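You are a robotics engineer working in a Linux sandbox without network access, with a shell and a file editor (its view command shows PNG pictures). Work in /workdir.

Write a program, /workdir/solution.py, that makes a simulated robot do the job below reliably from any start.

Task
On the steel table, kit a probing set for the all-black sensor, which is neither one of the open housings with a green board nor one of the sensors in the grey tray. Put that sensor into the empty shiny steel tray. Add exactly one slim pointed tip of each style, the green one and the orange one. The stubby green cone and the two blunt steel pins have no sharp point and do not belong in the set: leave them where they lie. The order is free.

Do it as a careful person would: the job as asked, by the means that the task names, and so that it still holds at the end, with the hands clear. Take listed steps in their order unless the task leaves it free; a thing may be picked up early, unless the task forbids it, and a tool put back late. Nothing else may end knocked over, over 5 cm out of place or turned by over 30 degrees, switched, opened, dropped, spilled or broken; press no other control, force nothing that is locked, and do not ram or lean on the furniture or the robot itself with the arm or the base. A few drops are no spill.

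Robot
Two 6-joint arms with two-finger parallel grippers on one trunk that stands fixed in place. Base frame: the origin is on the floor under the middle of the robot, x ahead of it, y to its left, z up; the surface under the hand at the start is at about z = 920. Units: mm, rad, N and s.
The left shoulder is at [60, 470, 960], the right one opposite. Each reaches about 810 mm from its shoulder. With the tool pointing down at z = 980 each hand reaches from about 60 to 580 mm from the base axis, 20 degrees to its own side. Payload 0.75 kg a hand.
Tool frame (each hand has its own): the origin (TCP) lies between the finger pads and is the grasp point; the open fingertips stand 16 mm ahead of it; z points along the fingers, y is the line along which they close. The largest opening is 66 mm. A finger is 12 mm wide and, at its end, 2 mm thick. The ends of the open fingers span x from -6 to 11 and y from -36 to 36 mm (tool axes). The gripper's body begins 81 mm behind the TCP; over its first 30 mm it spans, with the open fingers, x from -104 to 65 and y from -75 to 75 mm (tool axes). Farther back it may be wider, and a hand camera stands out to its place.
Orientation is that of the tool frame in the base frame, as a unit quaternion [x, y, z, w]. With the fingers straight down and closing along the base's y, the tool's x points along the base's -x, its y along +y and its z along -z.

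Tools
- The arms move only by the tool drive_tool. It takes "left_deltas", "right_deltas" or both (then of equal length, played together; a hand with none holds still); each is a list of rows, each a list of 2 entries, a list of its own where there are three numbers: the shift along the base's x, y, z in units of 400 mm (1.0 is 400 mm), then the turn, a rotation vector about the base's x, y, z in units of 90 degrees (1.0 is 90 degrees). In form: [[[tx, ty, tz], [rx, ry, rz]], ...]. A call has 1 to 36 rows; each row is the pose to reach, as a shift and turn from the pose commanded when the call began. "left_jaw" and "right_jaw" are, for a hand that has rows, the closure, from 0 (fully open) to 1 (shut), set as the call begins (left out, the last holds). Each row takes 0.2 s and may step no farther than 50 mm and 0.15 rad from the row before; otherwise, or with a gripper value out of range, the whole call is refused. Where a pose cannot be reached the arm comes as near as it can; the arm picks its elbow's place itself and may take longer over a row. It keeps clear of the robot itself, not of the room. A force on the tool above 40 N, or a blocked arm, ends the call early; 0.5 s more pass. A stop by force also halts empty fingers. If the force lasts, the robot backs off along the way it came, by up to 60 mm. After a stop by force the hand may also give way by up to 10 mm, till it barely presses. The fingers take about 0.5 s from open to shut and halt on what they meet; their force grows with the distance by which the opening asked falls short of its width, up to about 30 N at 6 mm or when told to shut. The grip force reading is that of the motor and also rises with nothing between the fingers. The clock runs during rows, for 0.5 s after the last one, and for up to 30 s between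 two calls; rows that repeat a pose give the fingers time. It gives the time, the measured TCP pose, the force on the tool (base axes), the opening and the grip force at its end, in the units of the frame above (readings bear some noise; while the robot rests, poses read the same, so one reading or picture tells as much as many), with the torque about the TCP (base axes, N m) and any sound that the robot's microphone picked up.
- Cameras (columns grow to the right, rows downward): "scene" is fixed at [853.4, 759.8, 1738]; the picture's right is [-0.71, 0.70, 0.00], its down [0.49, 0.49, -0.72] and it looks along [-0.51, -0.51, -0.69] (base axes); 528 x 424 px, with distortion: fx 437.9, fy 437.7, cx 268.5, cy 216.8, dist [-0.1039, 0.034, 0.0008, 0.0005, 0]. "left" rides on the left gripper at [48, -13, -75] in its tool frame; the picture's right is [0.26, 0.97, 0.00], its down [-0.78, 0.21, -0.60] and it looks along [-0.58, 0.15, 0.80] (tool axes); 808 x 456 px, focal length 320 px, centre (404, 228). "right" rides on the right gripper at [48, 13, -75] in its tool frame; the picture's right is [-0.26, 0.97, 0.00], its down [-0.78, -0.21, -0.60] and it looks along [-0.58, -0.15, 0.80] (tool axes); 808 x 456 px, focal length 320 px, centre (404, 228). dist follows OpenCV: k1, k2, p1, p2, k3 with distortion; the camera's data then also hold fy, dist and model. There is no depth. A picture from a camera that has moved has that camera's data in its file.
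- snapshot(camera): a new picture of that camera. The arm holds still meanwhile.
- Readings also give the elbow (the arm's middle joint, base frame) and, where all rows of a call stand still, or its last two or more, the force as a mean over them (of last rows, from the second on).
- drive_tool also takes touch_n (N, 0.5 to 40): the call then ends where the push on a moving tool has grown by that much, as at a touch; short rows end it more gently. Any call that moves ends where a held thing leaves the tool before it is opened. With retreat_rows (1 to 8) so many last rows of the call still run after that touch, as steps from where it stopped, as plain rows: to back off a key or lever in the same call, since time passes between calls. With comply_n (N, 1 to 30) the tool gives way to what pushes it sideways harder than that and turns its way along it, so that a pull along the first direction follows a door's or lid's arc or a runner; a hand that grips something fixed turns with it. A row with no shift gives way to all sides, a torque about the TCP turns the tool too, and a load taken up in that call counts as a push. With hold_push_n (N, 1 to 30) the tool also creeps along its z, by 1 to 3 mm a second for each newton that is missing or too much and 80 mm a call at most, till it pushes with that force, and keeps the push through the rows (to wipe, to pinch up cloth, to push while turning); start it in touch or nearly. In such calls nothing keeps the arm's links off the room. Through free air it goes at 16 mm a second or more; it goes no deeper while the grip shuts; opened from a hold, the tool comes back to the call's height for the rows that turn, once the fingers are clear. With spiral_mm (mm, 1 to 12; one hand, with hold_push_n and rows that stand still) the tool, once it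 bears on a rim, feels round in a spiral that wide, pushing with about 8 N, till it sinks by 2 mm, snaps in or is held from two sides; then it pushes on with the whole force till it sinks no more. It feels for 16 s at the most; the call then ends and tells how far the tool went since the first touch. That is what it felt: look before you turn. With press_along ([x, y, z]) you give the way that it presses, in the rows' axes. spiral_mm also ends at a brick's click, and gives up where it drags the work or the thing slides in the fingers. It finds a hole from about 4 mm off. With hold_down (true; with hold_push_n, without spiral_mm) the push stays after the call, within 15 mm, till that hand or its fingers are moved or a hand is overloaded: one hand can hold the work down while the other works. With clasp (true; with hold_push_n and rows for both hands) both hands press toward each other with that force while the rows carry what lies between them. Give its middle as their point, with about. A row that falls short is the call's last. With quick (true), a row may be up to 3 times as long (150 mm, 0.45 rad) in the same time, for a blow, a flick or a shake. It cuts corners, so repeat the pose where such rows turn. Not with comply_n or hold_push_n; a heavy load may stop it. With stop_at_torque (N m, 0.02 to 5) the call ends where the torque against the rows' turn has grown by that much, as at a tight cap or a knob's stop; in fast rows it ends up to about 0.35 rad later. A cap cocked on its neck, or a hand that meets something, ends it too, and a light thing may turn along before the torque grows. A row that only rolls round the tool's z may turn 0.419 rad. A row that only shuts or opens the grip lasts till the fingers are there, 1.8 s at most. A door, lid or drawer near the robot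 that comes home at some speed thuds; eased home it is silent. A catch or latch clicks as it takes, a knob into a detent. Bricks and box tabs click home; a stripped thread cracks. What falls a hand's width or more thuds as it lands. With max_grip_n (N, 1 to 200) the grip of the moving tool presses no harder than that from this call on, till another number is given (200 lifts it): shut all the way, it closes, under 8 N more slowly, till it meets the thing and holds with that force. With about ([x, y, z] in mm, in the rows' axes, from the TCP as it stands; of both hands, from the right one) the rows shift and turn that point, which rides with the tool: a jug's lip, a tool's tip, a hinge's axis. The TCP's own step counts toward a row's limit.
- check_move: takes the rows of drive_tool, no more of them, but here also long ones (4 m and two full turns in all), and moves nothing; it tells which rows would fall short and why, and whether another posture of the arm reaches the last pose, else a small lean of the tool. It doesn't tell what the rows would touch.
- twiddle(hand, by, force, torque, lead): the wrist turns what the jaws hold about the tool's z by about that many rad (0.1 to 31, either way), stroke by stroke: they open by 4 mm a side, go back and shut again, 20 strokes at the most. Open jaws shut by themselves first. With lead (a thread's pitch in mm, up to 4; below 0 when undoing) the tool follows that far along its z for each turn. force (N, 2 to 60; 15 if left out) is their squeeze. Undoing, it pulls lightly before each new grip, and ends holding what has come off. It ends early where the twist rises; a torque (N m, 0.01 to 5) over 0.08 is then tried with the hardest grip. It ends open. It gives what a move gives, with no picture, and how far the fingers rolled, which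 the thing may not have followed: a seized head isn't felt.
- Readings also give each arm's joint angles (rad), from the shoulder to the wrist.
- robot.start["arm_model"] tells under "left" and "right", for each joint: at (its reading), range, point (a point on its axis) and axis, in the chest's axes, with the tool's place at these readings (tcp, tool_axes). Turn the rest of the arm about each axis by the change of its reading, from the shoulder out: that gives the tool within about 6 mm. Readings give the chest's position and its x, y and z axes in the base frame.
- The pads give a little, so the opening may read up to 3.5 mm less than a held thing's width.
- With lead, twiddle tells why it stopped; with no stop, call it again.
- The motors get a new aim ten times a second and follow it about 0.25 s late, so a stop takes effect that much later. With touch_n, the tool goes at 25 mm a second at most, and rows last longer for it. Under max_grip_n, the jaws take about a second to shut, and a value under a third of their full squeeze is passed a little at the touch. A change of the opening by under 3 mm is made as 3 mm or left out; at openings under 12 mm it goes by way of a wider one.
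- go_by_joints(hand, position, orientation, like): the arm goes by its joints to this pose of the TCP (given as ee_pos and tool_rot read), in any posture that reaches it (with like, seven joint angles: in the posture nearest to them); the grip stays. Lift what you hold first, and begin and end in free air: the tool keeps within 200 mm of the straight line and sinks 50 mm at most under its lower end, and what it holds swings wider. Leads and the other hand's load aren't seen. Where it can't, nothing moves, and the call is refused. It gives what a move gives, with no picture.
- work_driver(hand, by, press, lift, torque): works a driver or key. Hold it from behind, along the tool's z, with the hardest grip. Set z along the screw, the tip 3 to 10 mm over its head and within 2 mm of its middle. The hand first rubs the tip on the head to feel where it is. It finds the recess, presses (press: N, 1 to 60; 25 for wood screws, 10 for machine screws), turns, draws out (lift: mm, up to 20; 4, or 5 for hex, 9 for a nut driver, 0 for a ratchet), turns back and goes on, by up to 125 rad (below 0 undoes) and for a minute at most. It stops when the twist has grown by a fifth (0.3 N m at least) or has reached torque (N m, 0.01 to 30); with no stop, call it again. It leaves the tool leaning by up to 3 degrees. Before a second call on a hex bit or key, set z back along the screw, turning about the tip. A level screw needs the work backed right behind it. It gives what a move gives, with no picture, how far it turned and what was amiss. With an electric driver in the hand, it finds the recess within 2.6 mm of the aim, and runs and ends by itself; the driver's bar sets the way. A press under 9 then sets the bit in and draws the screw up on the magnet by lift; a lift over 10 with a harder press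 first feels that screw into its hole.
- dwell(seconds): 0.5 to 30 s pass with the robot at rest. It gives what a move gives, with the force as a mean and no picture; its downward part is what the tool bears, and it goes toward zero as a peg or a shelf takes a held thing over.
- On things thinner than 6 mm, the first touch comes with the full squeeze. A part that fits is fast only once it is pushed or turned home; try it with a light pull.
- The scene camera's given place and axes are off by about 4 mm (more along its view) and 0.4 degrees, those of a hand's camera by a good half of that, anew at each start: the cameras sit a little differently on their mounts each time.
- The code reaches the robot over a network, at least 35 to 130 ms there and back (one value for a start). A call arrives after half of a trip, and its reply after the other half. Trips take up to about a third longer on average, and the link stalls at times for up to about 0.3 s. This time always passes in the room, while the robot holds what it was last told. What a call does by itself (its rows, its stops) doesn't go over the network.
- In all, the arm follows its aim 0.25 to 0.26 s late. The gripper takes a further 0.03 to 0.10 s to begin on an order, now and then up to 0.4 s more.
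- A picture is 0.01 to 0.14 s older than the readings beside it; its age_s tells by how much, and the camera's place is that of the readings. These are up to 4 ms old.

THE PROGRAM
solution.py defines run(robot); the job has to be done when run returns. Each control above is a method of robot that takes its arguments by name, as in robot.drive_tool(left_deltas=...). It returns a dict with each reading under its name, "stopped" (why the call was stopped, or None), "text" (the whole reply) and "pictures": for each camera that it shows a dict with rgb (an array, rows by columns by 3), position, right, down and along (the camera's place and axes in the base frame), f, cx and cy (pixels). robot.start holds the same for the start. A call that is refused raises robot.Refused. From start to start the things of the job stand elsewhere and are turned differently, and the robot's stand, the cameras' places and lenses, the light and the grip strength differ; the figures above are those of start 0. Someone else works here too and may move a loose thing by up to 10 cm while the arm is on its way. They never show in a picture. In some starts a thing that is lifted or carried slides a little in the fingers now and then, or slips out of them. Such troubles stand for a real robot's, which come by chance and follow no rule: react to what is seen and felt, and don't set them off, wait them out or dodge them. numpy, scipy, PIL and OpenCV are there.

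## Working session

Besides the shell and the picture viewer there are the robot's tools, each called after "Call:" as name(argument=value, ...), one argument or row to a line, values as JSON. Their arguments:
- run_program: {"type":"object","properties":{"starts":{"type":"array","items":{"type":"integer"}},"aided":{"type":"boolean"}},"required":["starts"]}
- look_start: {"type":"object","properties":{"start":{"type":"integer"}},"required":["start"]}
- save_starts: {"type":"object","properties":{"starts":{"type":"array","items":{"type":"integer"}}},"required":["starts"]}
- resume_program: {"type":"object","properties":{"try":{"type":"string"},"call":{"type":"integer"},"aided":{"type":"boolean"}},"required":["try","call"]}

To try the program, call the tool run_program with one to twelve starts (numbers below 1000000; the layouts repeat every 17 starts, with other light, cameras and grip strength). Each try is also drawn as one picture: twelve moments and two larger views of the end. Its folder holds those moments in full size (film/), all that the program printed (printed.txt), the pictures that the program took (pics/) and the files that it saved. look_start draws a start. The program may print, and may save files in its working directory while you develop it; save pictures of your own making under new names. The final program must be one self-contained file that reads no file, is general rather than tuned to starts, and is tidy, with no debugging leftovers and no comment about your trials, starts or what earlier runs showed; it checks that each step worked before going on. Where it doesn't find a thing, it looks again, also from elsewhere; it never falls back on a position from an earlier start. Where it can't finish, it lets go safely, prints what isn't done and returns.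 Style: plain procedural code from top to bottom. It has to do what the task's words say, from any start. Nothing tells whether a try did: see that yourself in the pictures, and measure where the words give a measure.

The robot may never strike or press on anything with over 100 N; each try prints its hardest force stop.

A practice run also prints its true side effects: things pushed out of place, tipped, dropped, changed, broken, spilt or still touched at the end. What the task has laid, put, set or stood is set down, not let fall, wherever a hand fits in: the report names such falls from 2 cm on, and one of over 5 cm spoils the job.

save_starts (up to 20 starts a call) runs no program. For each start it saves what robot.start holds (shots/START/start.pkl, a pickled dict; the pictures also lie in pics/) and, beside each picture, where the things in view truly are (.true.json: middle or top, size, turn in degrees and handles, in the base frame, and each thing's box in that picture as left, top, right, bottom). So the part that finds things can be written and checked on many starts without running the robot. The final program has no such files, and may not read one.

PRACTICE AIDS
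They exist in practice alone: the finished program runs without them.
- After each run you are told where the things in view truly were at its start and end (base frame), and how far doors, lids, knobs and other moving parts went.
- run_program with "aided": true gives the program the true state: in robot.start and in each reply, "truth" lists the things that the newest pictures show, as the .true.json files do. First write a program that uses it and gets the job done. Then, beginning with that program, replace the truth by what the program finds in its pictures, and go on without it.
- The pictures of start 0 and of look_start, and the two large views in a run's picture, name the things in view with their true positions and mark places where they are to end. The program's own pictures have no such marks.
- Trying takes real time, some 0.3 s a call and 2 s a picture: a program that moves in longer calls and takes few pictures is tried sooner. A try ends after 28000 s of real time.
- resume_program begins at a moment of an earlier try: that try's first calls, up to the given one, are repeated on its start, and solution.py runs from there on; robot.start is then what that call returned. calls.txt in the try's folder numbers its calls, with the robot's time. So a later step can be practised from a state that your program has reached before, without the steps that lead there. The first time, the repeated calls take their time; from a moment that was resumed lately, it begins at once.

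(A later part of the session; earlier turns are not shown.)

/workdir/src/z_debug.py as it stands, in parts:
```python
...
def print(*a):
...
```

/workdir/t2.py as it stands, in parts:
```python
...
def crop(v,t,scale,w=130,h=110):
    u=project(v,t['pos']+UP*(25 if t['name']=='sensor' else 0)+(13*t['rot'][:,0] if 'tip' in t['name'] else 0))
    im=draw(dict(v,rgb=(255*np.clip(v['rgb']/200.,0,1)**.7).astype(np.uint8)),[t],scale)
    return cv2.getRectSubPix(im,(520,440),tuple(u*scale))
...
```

View /workdir/runs/038_start6003/film.png

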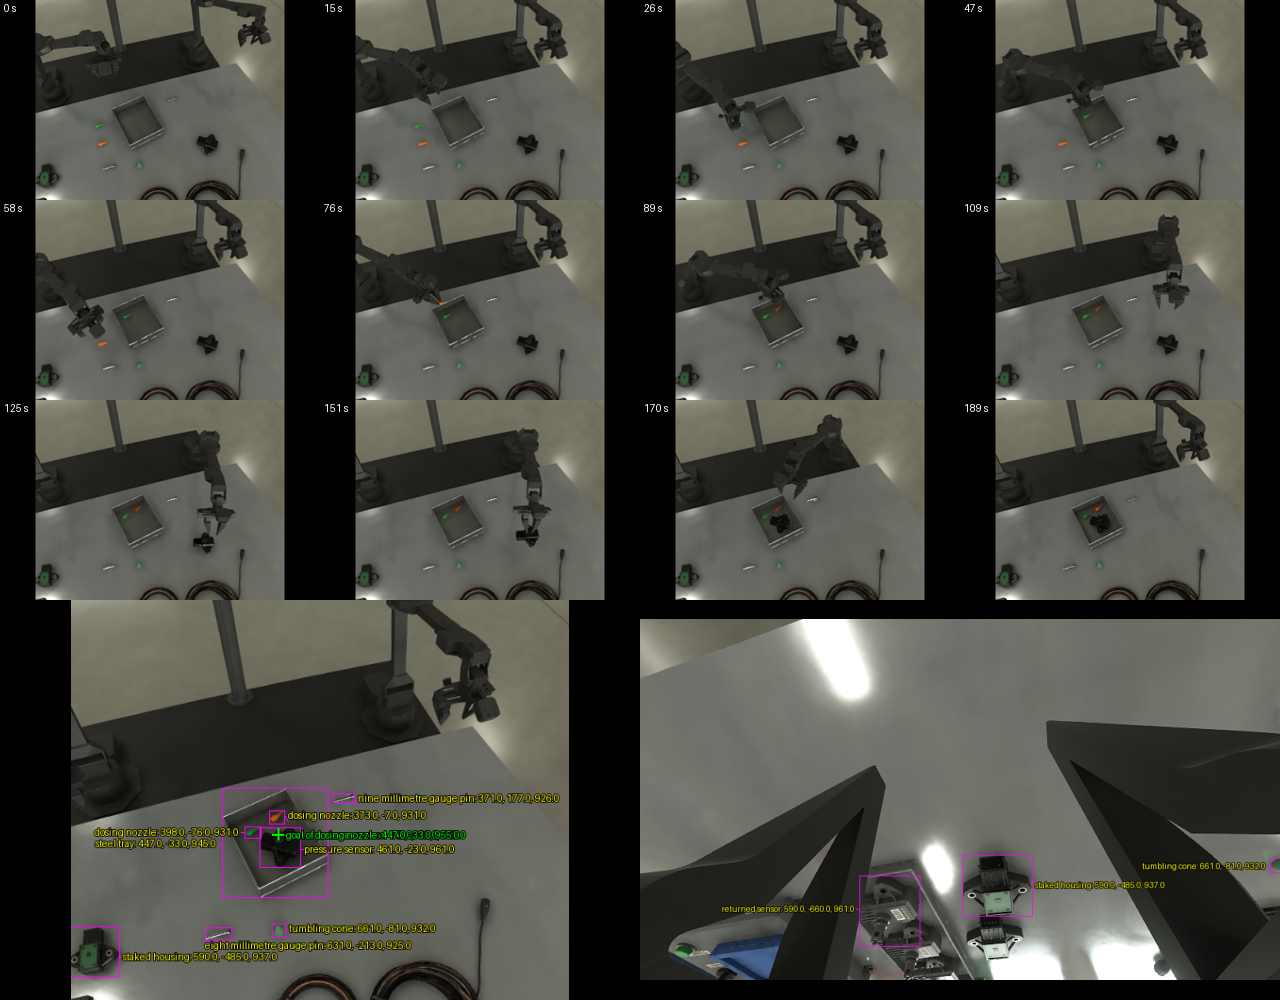

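View /workdir/runs/038_start6006/film.png

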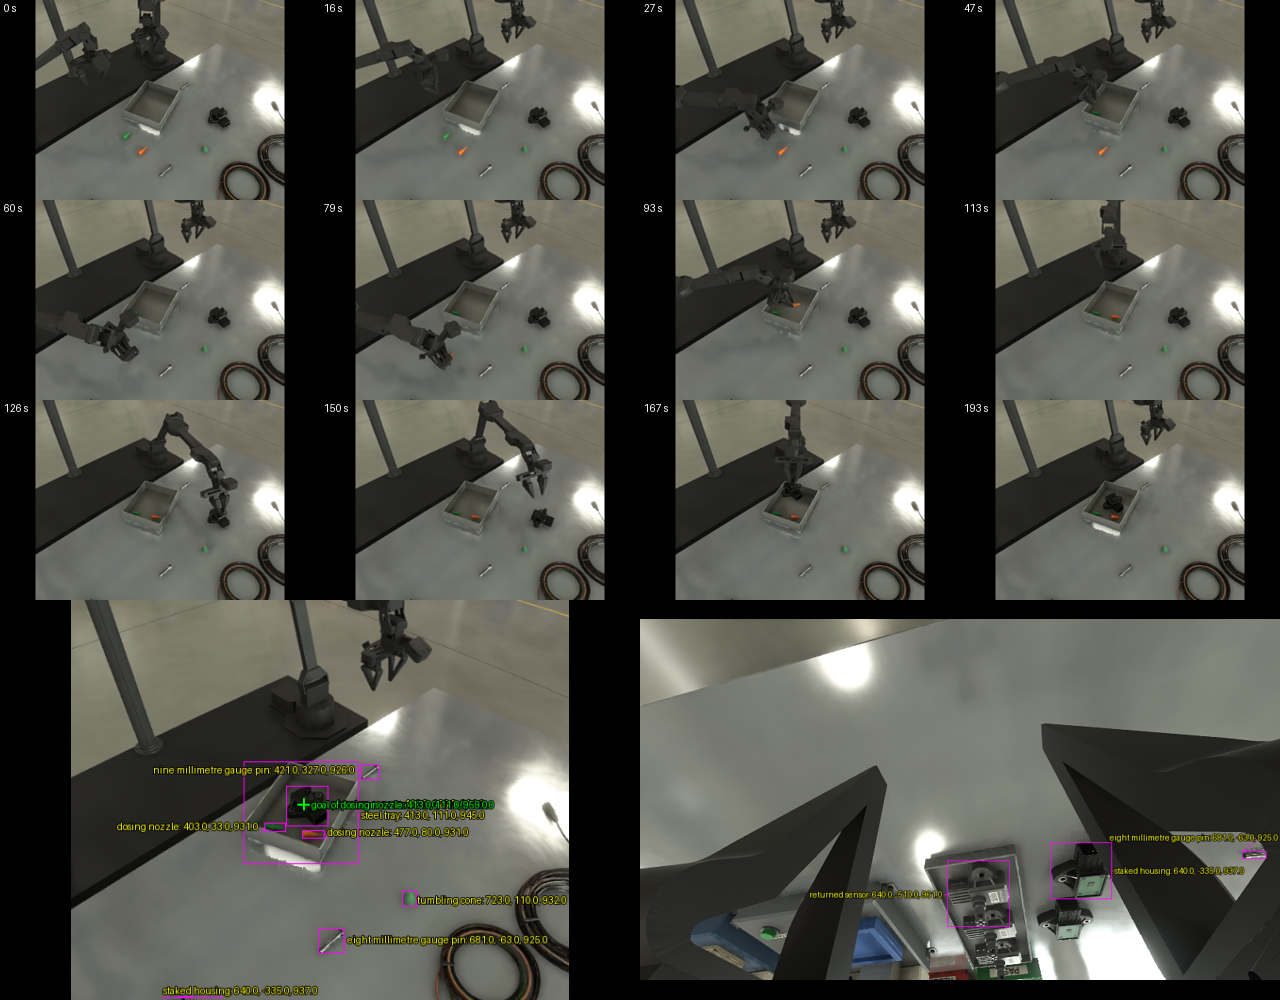

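```bash
cd /workdir && cat runs/038_start6003/printed.txt; echo ------; cat runs/038_start6006/printed.txt
```

```text
The sensor has slipped from the fingers.
The sensor and both tips lie in the tray.
------
The sensor has slipped from the fingers.
The sensor and both tips lie in the tray.
```

Call:
run_program(
  starts=[6012,6013,6014,6015,6016],
)

```text
start 6012: the program ran to its end; ended at 184 s after 106 calls; force stops 0; side effects: none; picture: runs/039_start6012/film.png
truly, at the start (base frame, mm): pressure sensor middle [634.0, 251.0, 957.0], turned -77.0 degrees; steel tray middle [430.0, 37.0, 945.0], turned 163.0 degrees; dosing nozzle middle [510.0, -117.0, 927.0], turned 0.0 degrees; dosing nozzle middle [410.0, -117.0, 927.0], turned 0.0 degrees; tumbling cone middle [602.0, 74.0, 932.0], turned -168.0 degrees; eight millimetre gauge pin middle [631.0, -113.0, 925.0], turned 0.0 degrees; nine millimetre gauge pin middle [371.0, 277.0, 926.0], turned 0.0 degrees
truly, at the end (base frame, mm): pressure sensor middle [463.0, 28.0, 961.0], turned -106.0 degrees; steel tray middle [428.0, 37.0, 945.0], turned 163.0 degrees; dosing nozzle middle [390.0, 97.0, 931.0], turned -15.0 degrees; dosing nozzle middle [355.0, 23.0, 931.0], turned -11.0 degrees; tumbling cone middle [602.0, 74.0, 932.0], turned -168.0 degrees; eight millimetre gauge pin middle [631.0, -113.0, 925.0], turned 0.0 degrees; nine millimetre gauge pin middle [371.0, 277.0, 926.0], turned 0.0 degrees; returned sensor middle [590.0, -560.0, 961.0], turned 1.0 degrees; staked housing middle [590.0, -385.0, 937.0], turned -95.0 degrees; returned sensor middle [710.0, -560.0, 961.0], turned 2.0 degrees; incoming tray middle [710.0, -560.0, 930.0], turned 0.0 degrees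; staked housing middle [730.0, -415.0, 937.0], turned -94.0 degrees
The sensor has slipped from the fingers.
The sensor and both tips lie in the tray.

start 6013: the program ran to its end; ended at 169 s after 95 calls; force stops 0; side effects: none; picture: runs/039_start6013/film.png
truly, at the start (base frame, mm): pressure sensor middle [544.0, 265.0, 957.0], turned -49.0 degrees; steel tray middle [447.0, 28.0, 945.0], turned -28.0 degrees; dosing nozzle middle [560.0, -167.0, 927.0], turned 0.0 degrees; dosing nozzle middle [460.0, -167.0, 927.0], turned 0.0 degrees; tumbling cone middle [674.0, -50.0, 932.0], turned -5.0 degrees; eight millimetre gauge pin middle [681.0, -163.0, 925.0], turned 0.0 degrees; nine millimetre gauge pin middle [421.0, 227.0, 926.0], turned 0.0 degrees
truly, at the end (base frame, mm): pressure sensor middle [473.0, 9.0, 961.0], turned -83.0 degrees; steel tray middle [447.0, 29.0, 945.0], turned -28.0 degrees; dosing nozzle middle [410.0, 93.0, 931.0], turned -21.0 degrees; dosing nozzle middle [387.0, 30.0, 931.0], turned -34.0 degrees; tumbling cone middle [674.0, -50.0, 932.0], turned -5.0 degrees; eight millimetre gauge pin middle [681.0, -163.0, 925.0], turned 0.0 degrees; staked housing middle [640.0, -435.0, 937.0], turned -95.0 degrees; returned sensor middle [640.0, -610.0, 961.0], turned 1.0 degrees
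The sensor and both tips lie in the tray.

start 6014: the program ran to its end; ended at 165 s after 93 calls; force stops 0; side effects: none; picture: runs/039_start6014/film.png
truly, at the start (base frame, mm): pressure sensor middle [606.0, 195.0, 957.0], turned 177.0 degrees; steel tray middle [384.0, 104.0, 945.0], turned -170.0 degrees; dosing nozzle middle [560.0, -67.0, 927.0], turned 0.0 degrees; dosing nozzle middle [460.0, -67.0, 927.0], turned 0.0 degrees; tumbling cone middle [754.0, -71.0, 932.0], turned 148.0 degrees; eight millimetre gauge pin middle [681.0, -63.0, 925.0], turned 0.0 degrees; nine millimetre gauge pin middle [421.0, 327.0, 926.0], turned 0.0 degrees
truly, at the end (base frame, mm): pressure sensor middle [407.0, 112.0, 961.0], turned 168.0 degrees; steel tray middle [377.0, 103.0, 945.0], turned -170.0 degrees; dosing nozzle middle [307.0, 140.0, 931.0], turned 8.0 degrees; dosing nozzle middle [311.0, 52.0, 931.0], turned 17.0 degrees; tumbling cone middle [754.0, -71.0, 932.0], turned 148.0 degrees; eight millimetre gauge pin middle [681.0, -63.0, 925.0], turned 0.0 degrees; nine millimetre gauge pin middle [421.0, 327.0, 926.0], turned 0.0 degrees; returned sensor middle [640.0, -510.0, 961.0], turned 1.0 degrees; staked housing middle [640.0, -335.0, 937.0], turned -95.0 degrees
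The sensor and both tips lie in the tray.

start 6015: the program ran to its end; ended at 185 s after 103 calls; force stops 0; side effects: none; picture: runs/039_start6015/film.png
truly, at the start (base frame, mm): pressure sensor middle [596.0, 168.0, 957.0], turned -66.0 degrees; steel tray middle [390.0, -122.0, 945.0], turned 6.0 degrees; dosing nozzle middle [560.0, -267.0, 927.0], turned 0.0 degrees; dosing nozzle middle [460.0, -267.0, 927.0], turned 0.0 degrees; tumbling cone middle [685.0, -122.0, 932.0], turned -59.0 degrees; eight millimetre gauge pin middle [681.0, -263.0, 925.0], turned 0.0 degrees; nine millimetre gauge pin middle [421.0, 127.0, 926.0], turned 0.0 degrees
truly, at the end (base frame, mm): pressure sensor middle [354.0, -115.0, 961.0], turned -90.0 degrees; steel tray middle [390.0, -122.0, 945.0], turned 6.0 degrees; dosing nozzle middle [454.0, -75.0, 931.0], turned -61.0 degrees; dosing nozzle middle [451.0, -141.0, 931.0], turned -14.0 degrees; tumbling cone middle [685.0, -122.0, 932.0], turned -59.0 degrees; eight millimetre gauge pin middle [681.0, -263.0, 925.0], turned 0.0 degrees; nine millimetre gauge pin middle [421.0, 127.0, 926.0], turned 0.0 degrees; staked housing middle [640.0, -535.0, 937.0], turned -95.0 degrees; returned sensor middle [640.0, -710.0, 961.0], turned 1.0 degrees
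The sensor has slipped from the fingers.
The sensor and both tips lie in the tray.

start 6016: the program ran to its end; ended at 146 s after 84 calls; force stops 0; side effects: none; picture: runs/039_start6016/film.png
truly, at the start (base frame, mm): pressure sensor middle [619.0, 207.0, 957.0], turned 179.0 degrees; steel tray middle [460.0, 50.0, 945.0], turned 0.0 degrees; dosing nozzle middle [510.0, -117.0, 927.0], turned 0.0 degrees; dosing nozzle middle [410.0, -117.0, 927.0], turned 0.0 degrees; tumbling cone middle [664.0, 99.0, 932.0], turned 119.0 degrees; eight millimetre gauge pin middle [631.0, -113.0, 925.0], turned 0.0 degrees; nine millimetre gauge pin middle [371.0, 277.0, 926.0], turned 0.0 degrees
truly, at the end (base frame, mm): pressure sensor middle [489.0, 47.0, 961.0], turned 148.0 degrees; steel tray middle [454.0, 52.0, 945.0], turned -1.0 degrees; dosing nozzle middle [408.0, 25.0, 931.0], turned -1.0 degrees; dosing nozzle middle [381.0, 15.0, 931.0], turned -2.0 degrees; tumbling cone middle [664.0, 99.0, 932.0], turned 119.0 degrees; eight millimetre gauge pin middle [631.0, -113.0, 925.0], turned 0.0 degrees; nine millimetre gauge pin middle [371.0, 277.0, 926.0], turned 0.0 degrees; returned sensor middle [590.0, -560.0, 961.0], turned 1.0 degrees; staked housing middle [590.0, -385.0, 937.0], turned -95.0 degrees; returned sensor middle [710.0, -560.0, 961.0], turned 2.0 degrees; incoming tray middle [710.0, -560.0, 930.0], turned 0.0 degrees
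The sensor and both tips lie in the tray.
```

```bash
cd /workdir && cat > chk.py <<'E'
import numpy as np
d={6012:((428,37,163),[(463,28),(390,97),(355,23)]),6013:((447,29,-28),[(473,9),(410,93),(387,30)]),
6014:((377,103,-170),[(407,112),(307,140),(311,52)]),6015:((390,-122,6),[(354,-115),(454,-75),(451,-141)]),6016:((454,52,-1),[(489,47),(408,25),(381,15)])}
for s,((x,y,a),ps) in d.items():
    a=np.radians(a);R=np.array([[np.cos(a),-np.sin(a)],[np.sin(a),np.cos(a)]])
    print(s,np.round((np.array(ps)-[x,y])@R).tolist())
from PIL import Image
ims=[Image.open(f'runs/039_start{s}/film.png').crop((70,600,570,1000)) for s in d]
m=Image.new('RGB',(1500,800))
for i,im in enumerate(ims): m.paste(im,(500*(i%3),400*(i//3)))
m.save('z.png')
E
python chk.py; cmp solution.py runs/039_start6012/solution.py && echo same
```

```text
6012 [[-36.0, -2.0], [54.0, -46.0], [66.0, 35.0]]
6013 [[32.0, -5.0], [-63.0, 39.0], [-53.0, -27.0]]
6014 [[-31.0, -4.0], [63.0, -49.0], [74.0, 39.0]]
6015 [[-35.0, 11.0], [69.0, 40.0], [59.0, -25.0]]
6016 [[35.0, -4.0], [-46.0, -28.0], [-72.0, -38.0]]
same
```

View /workdir/z.png

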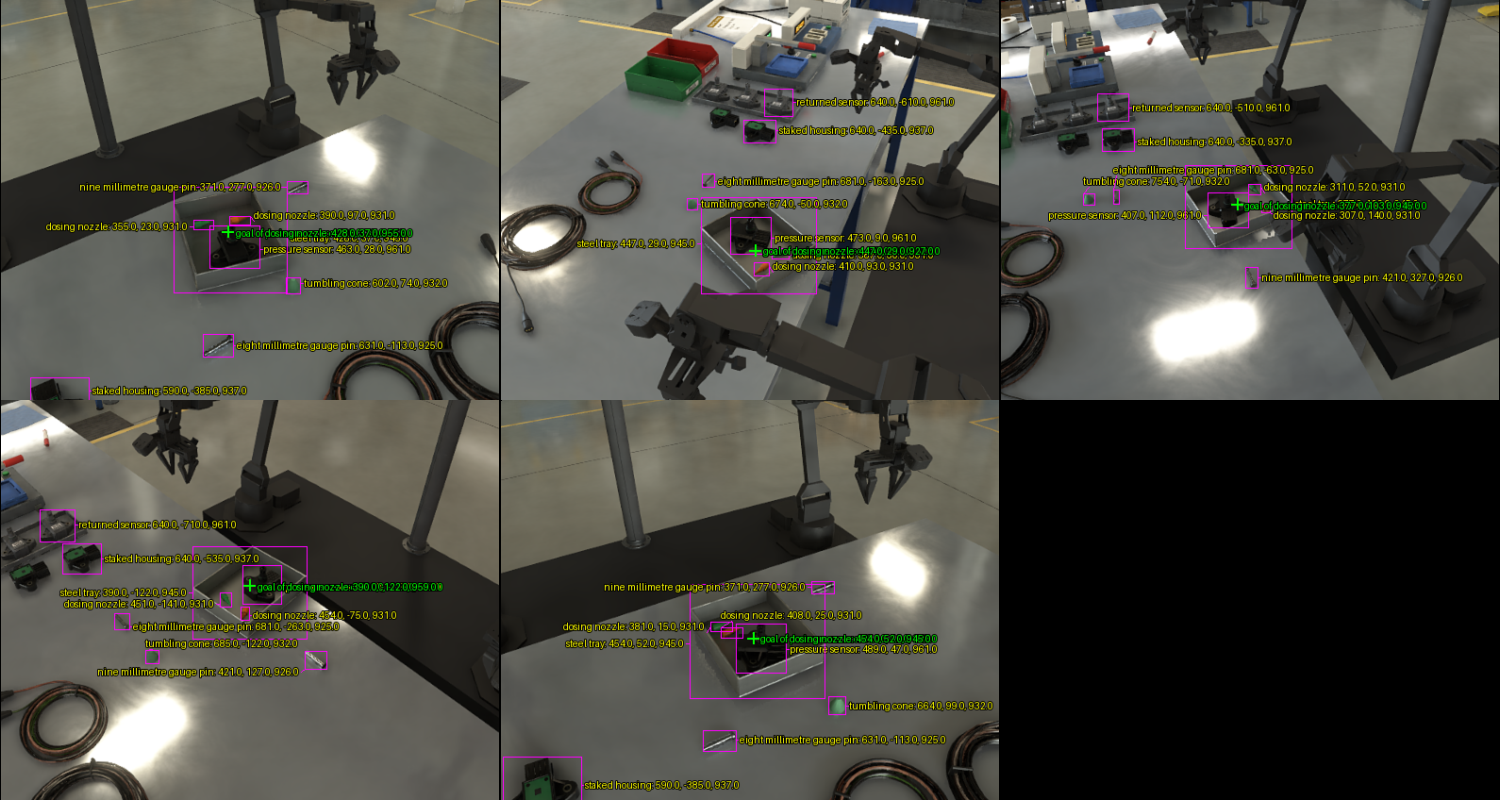

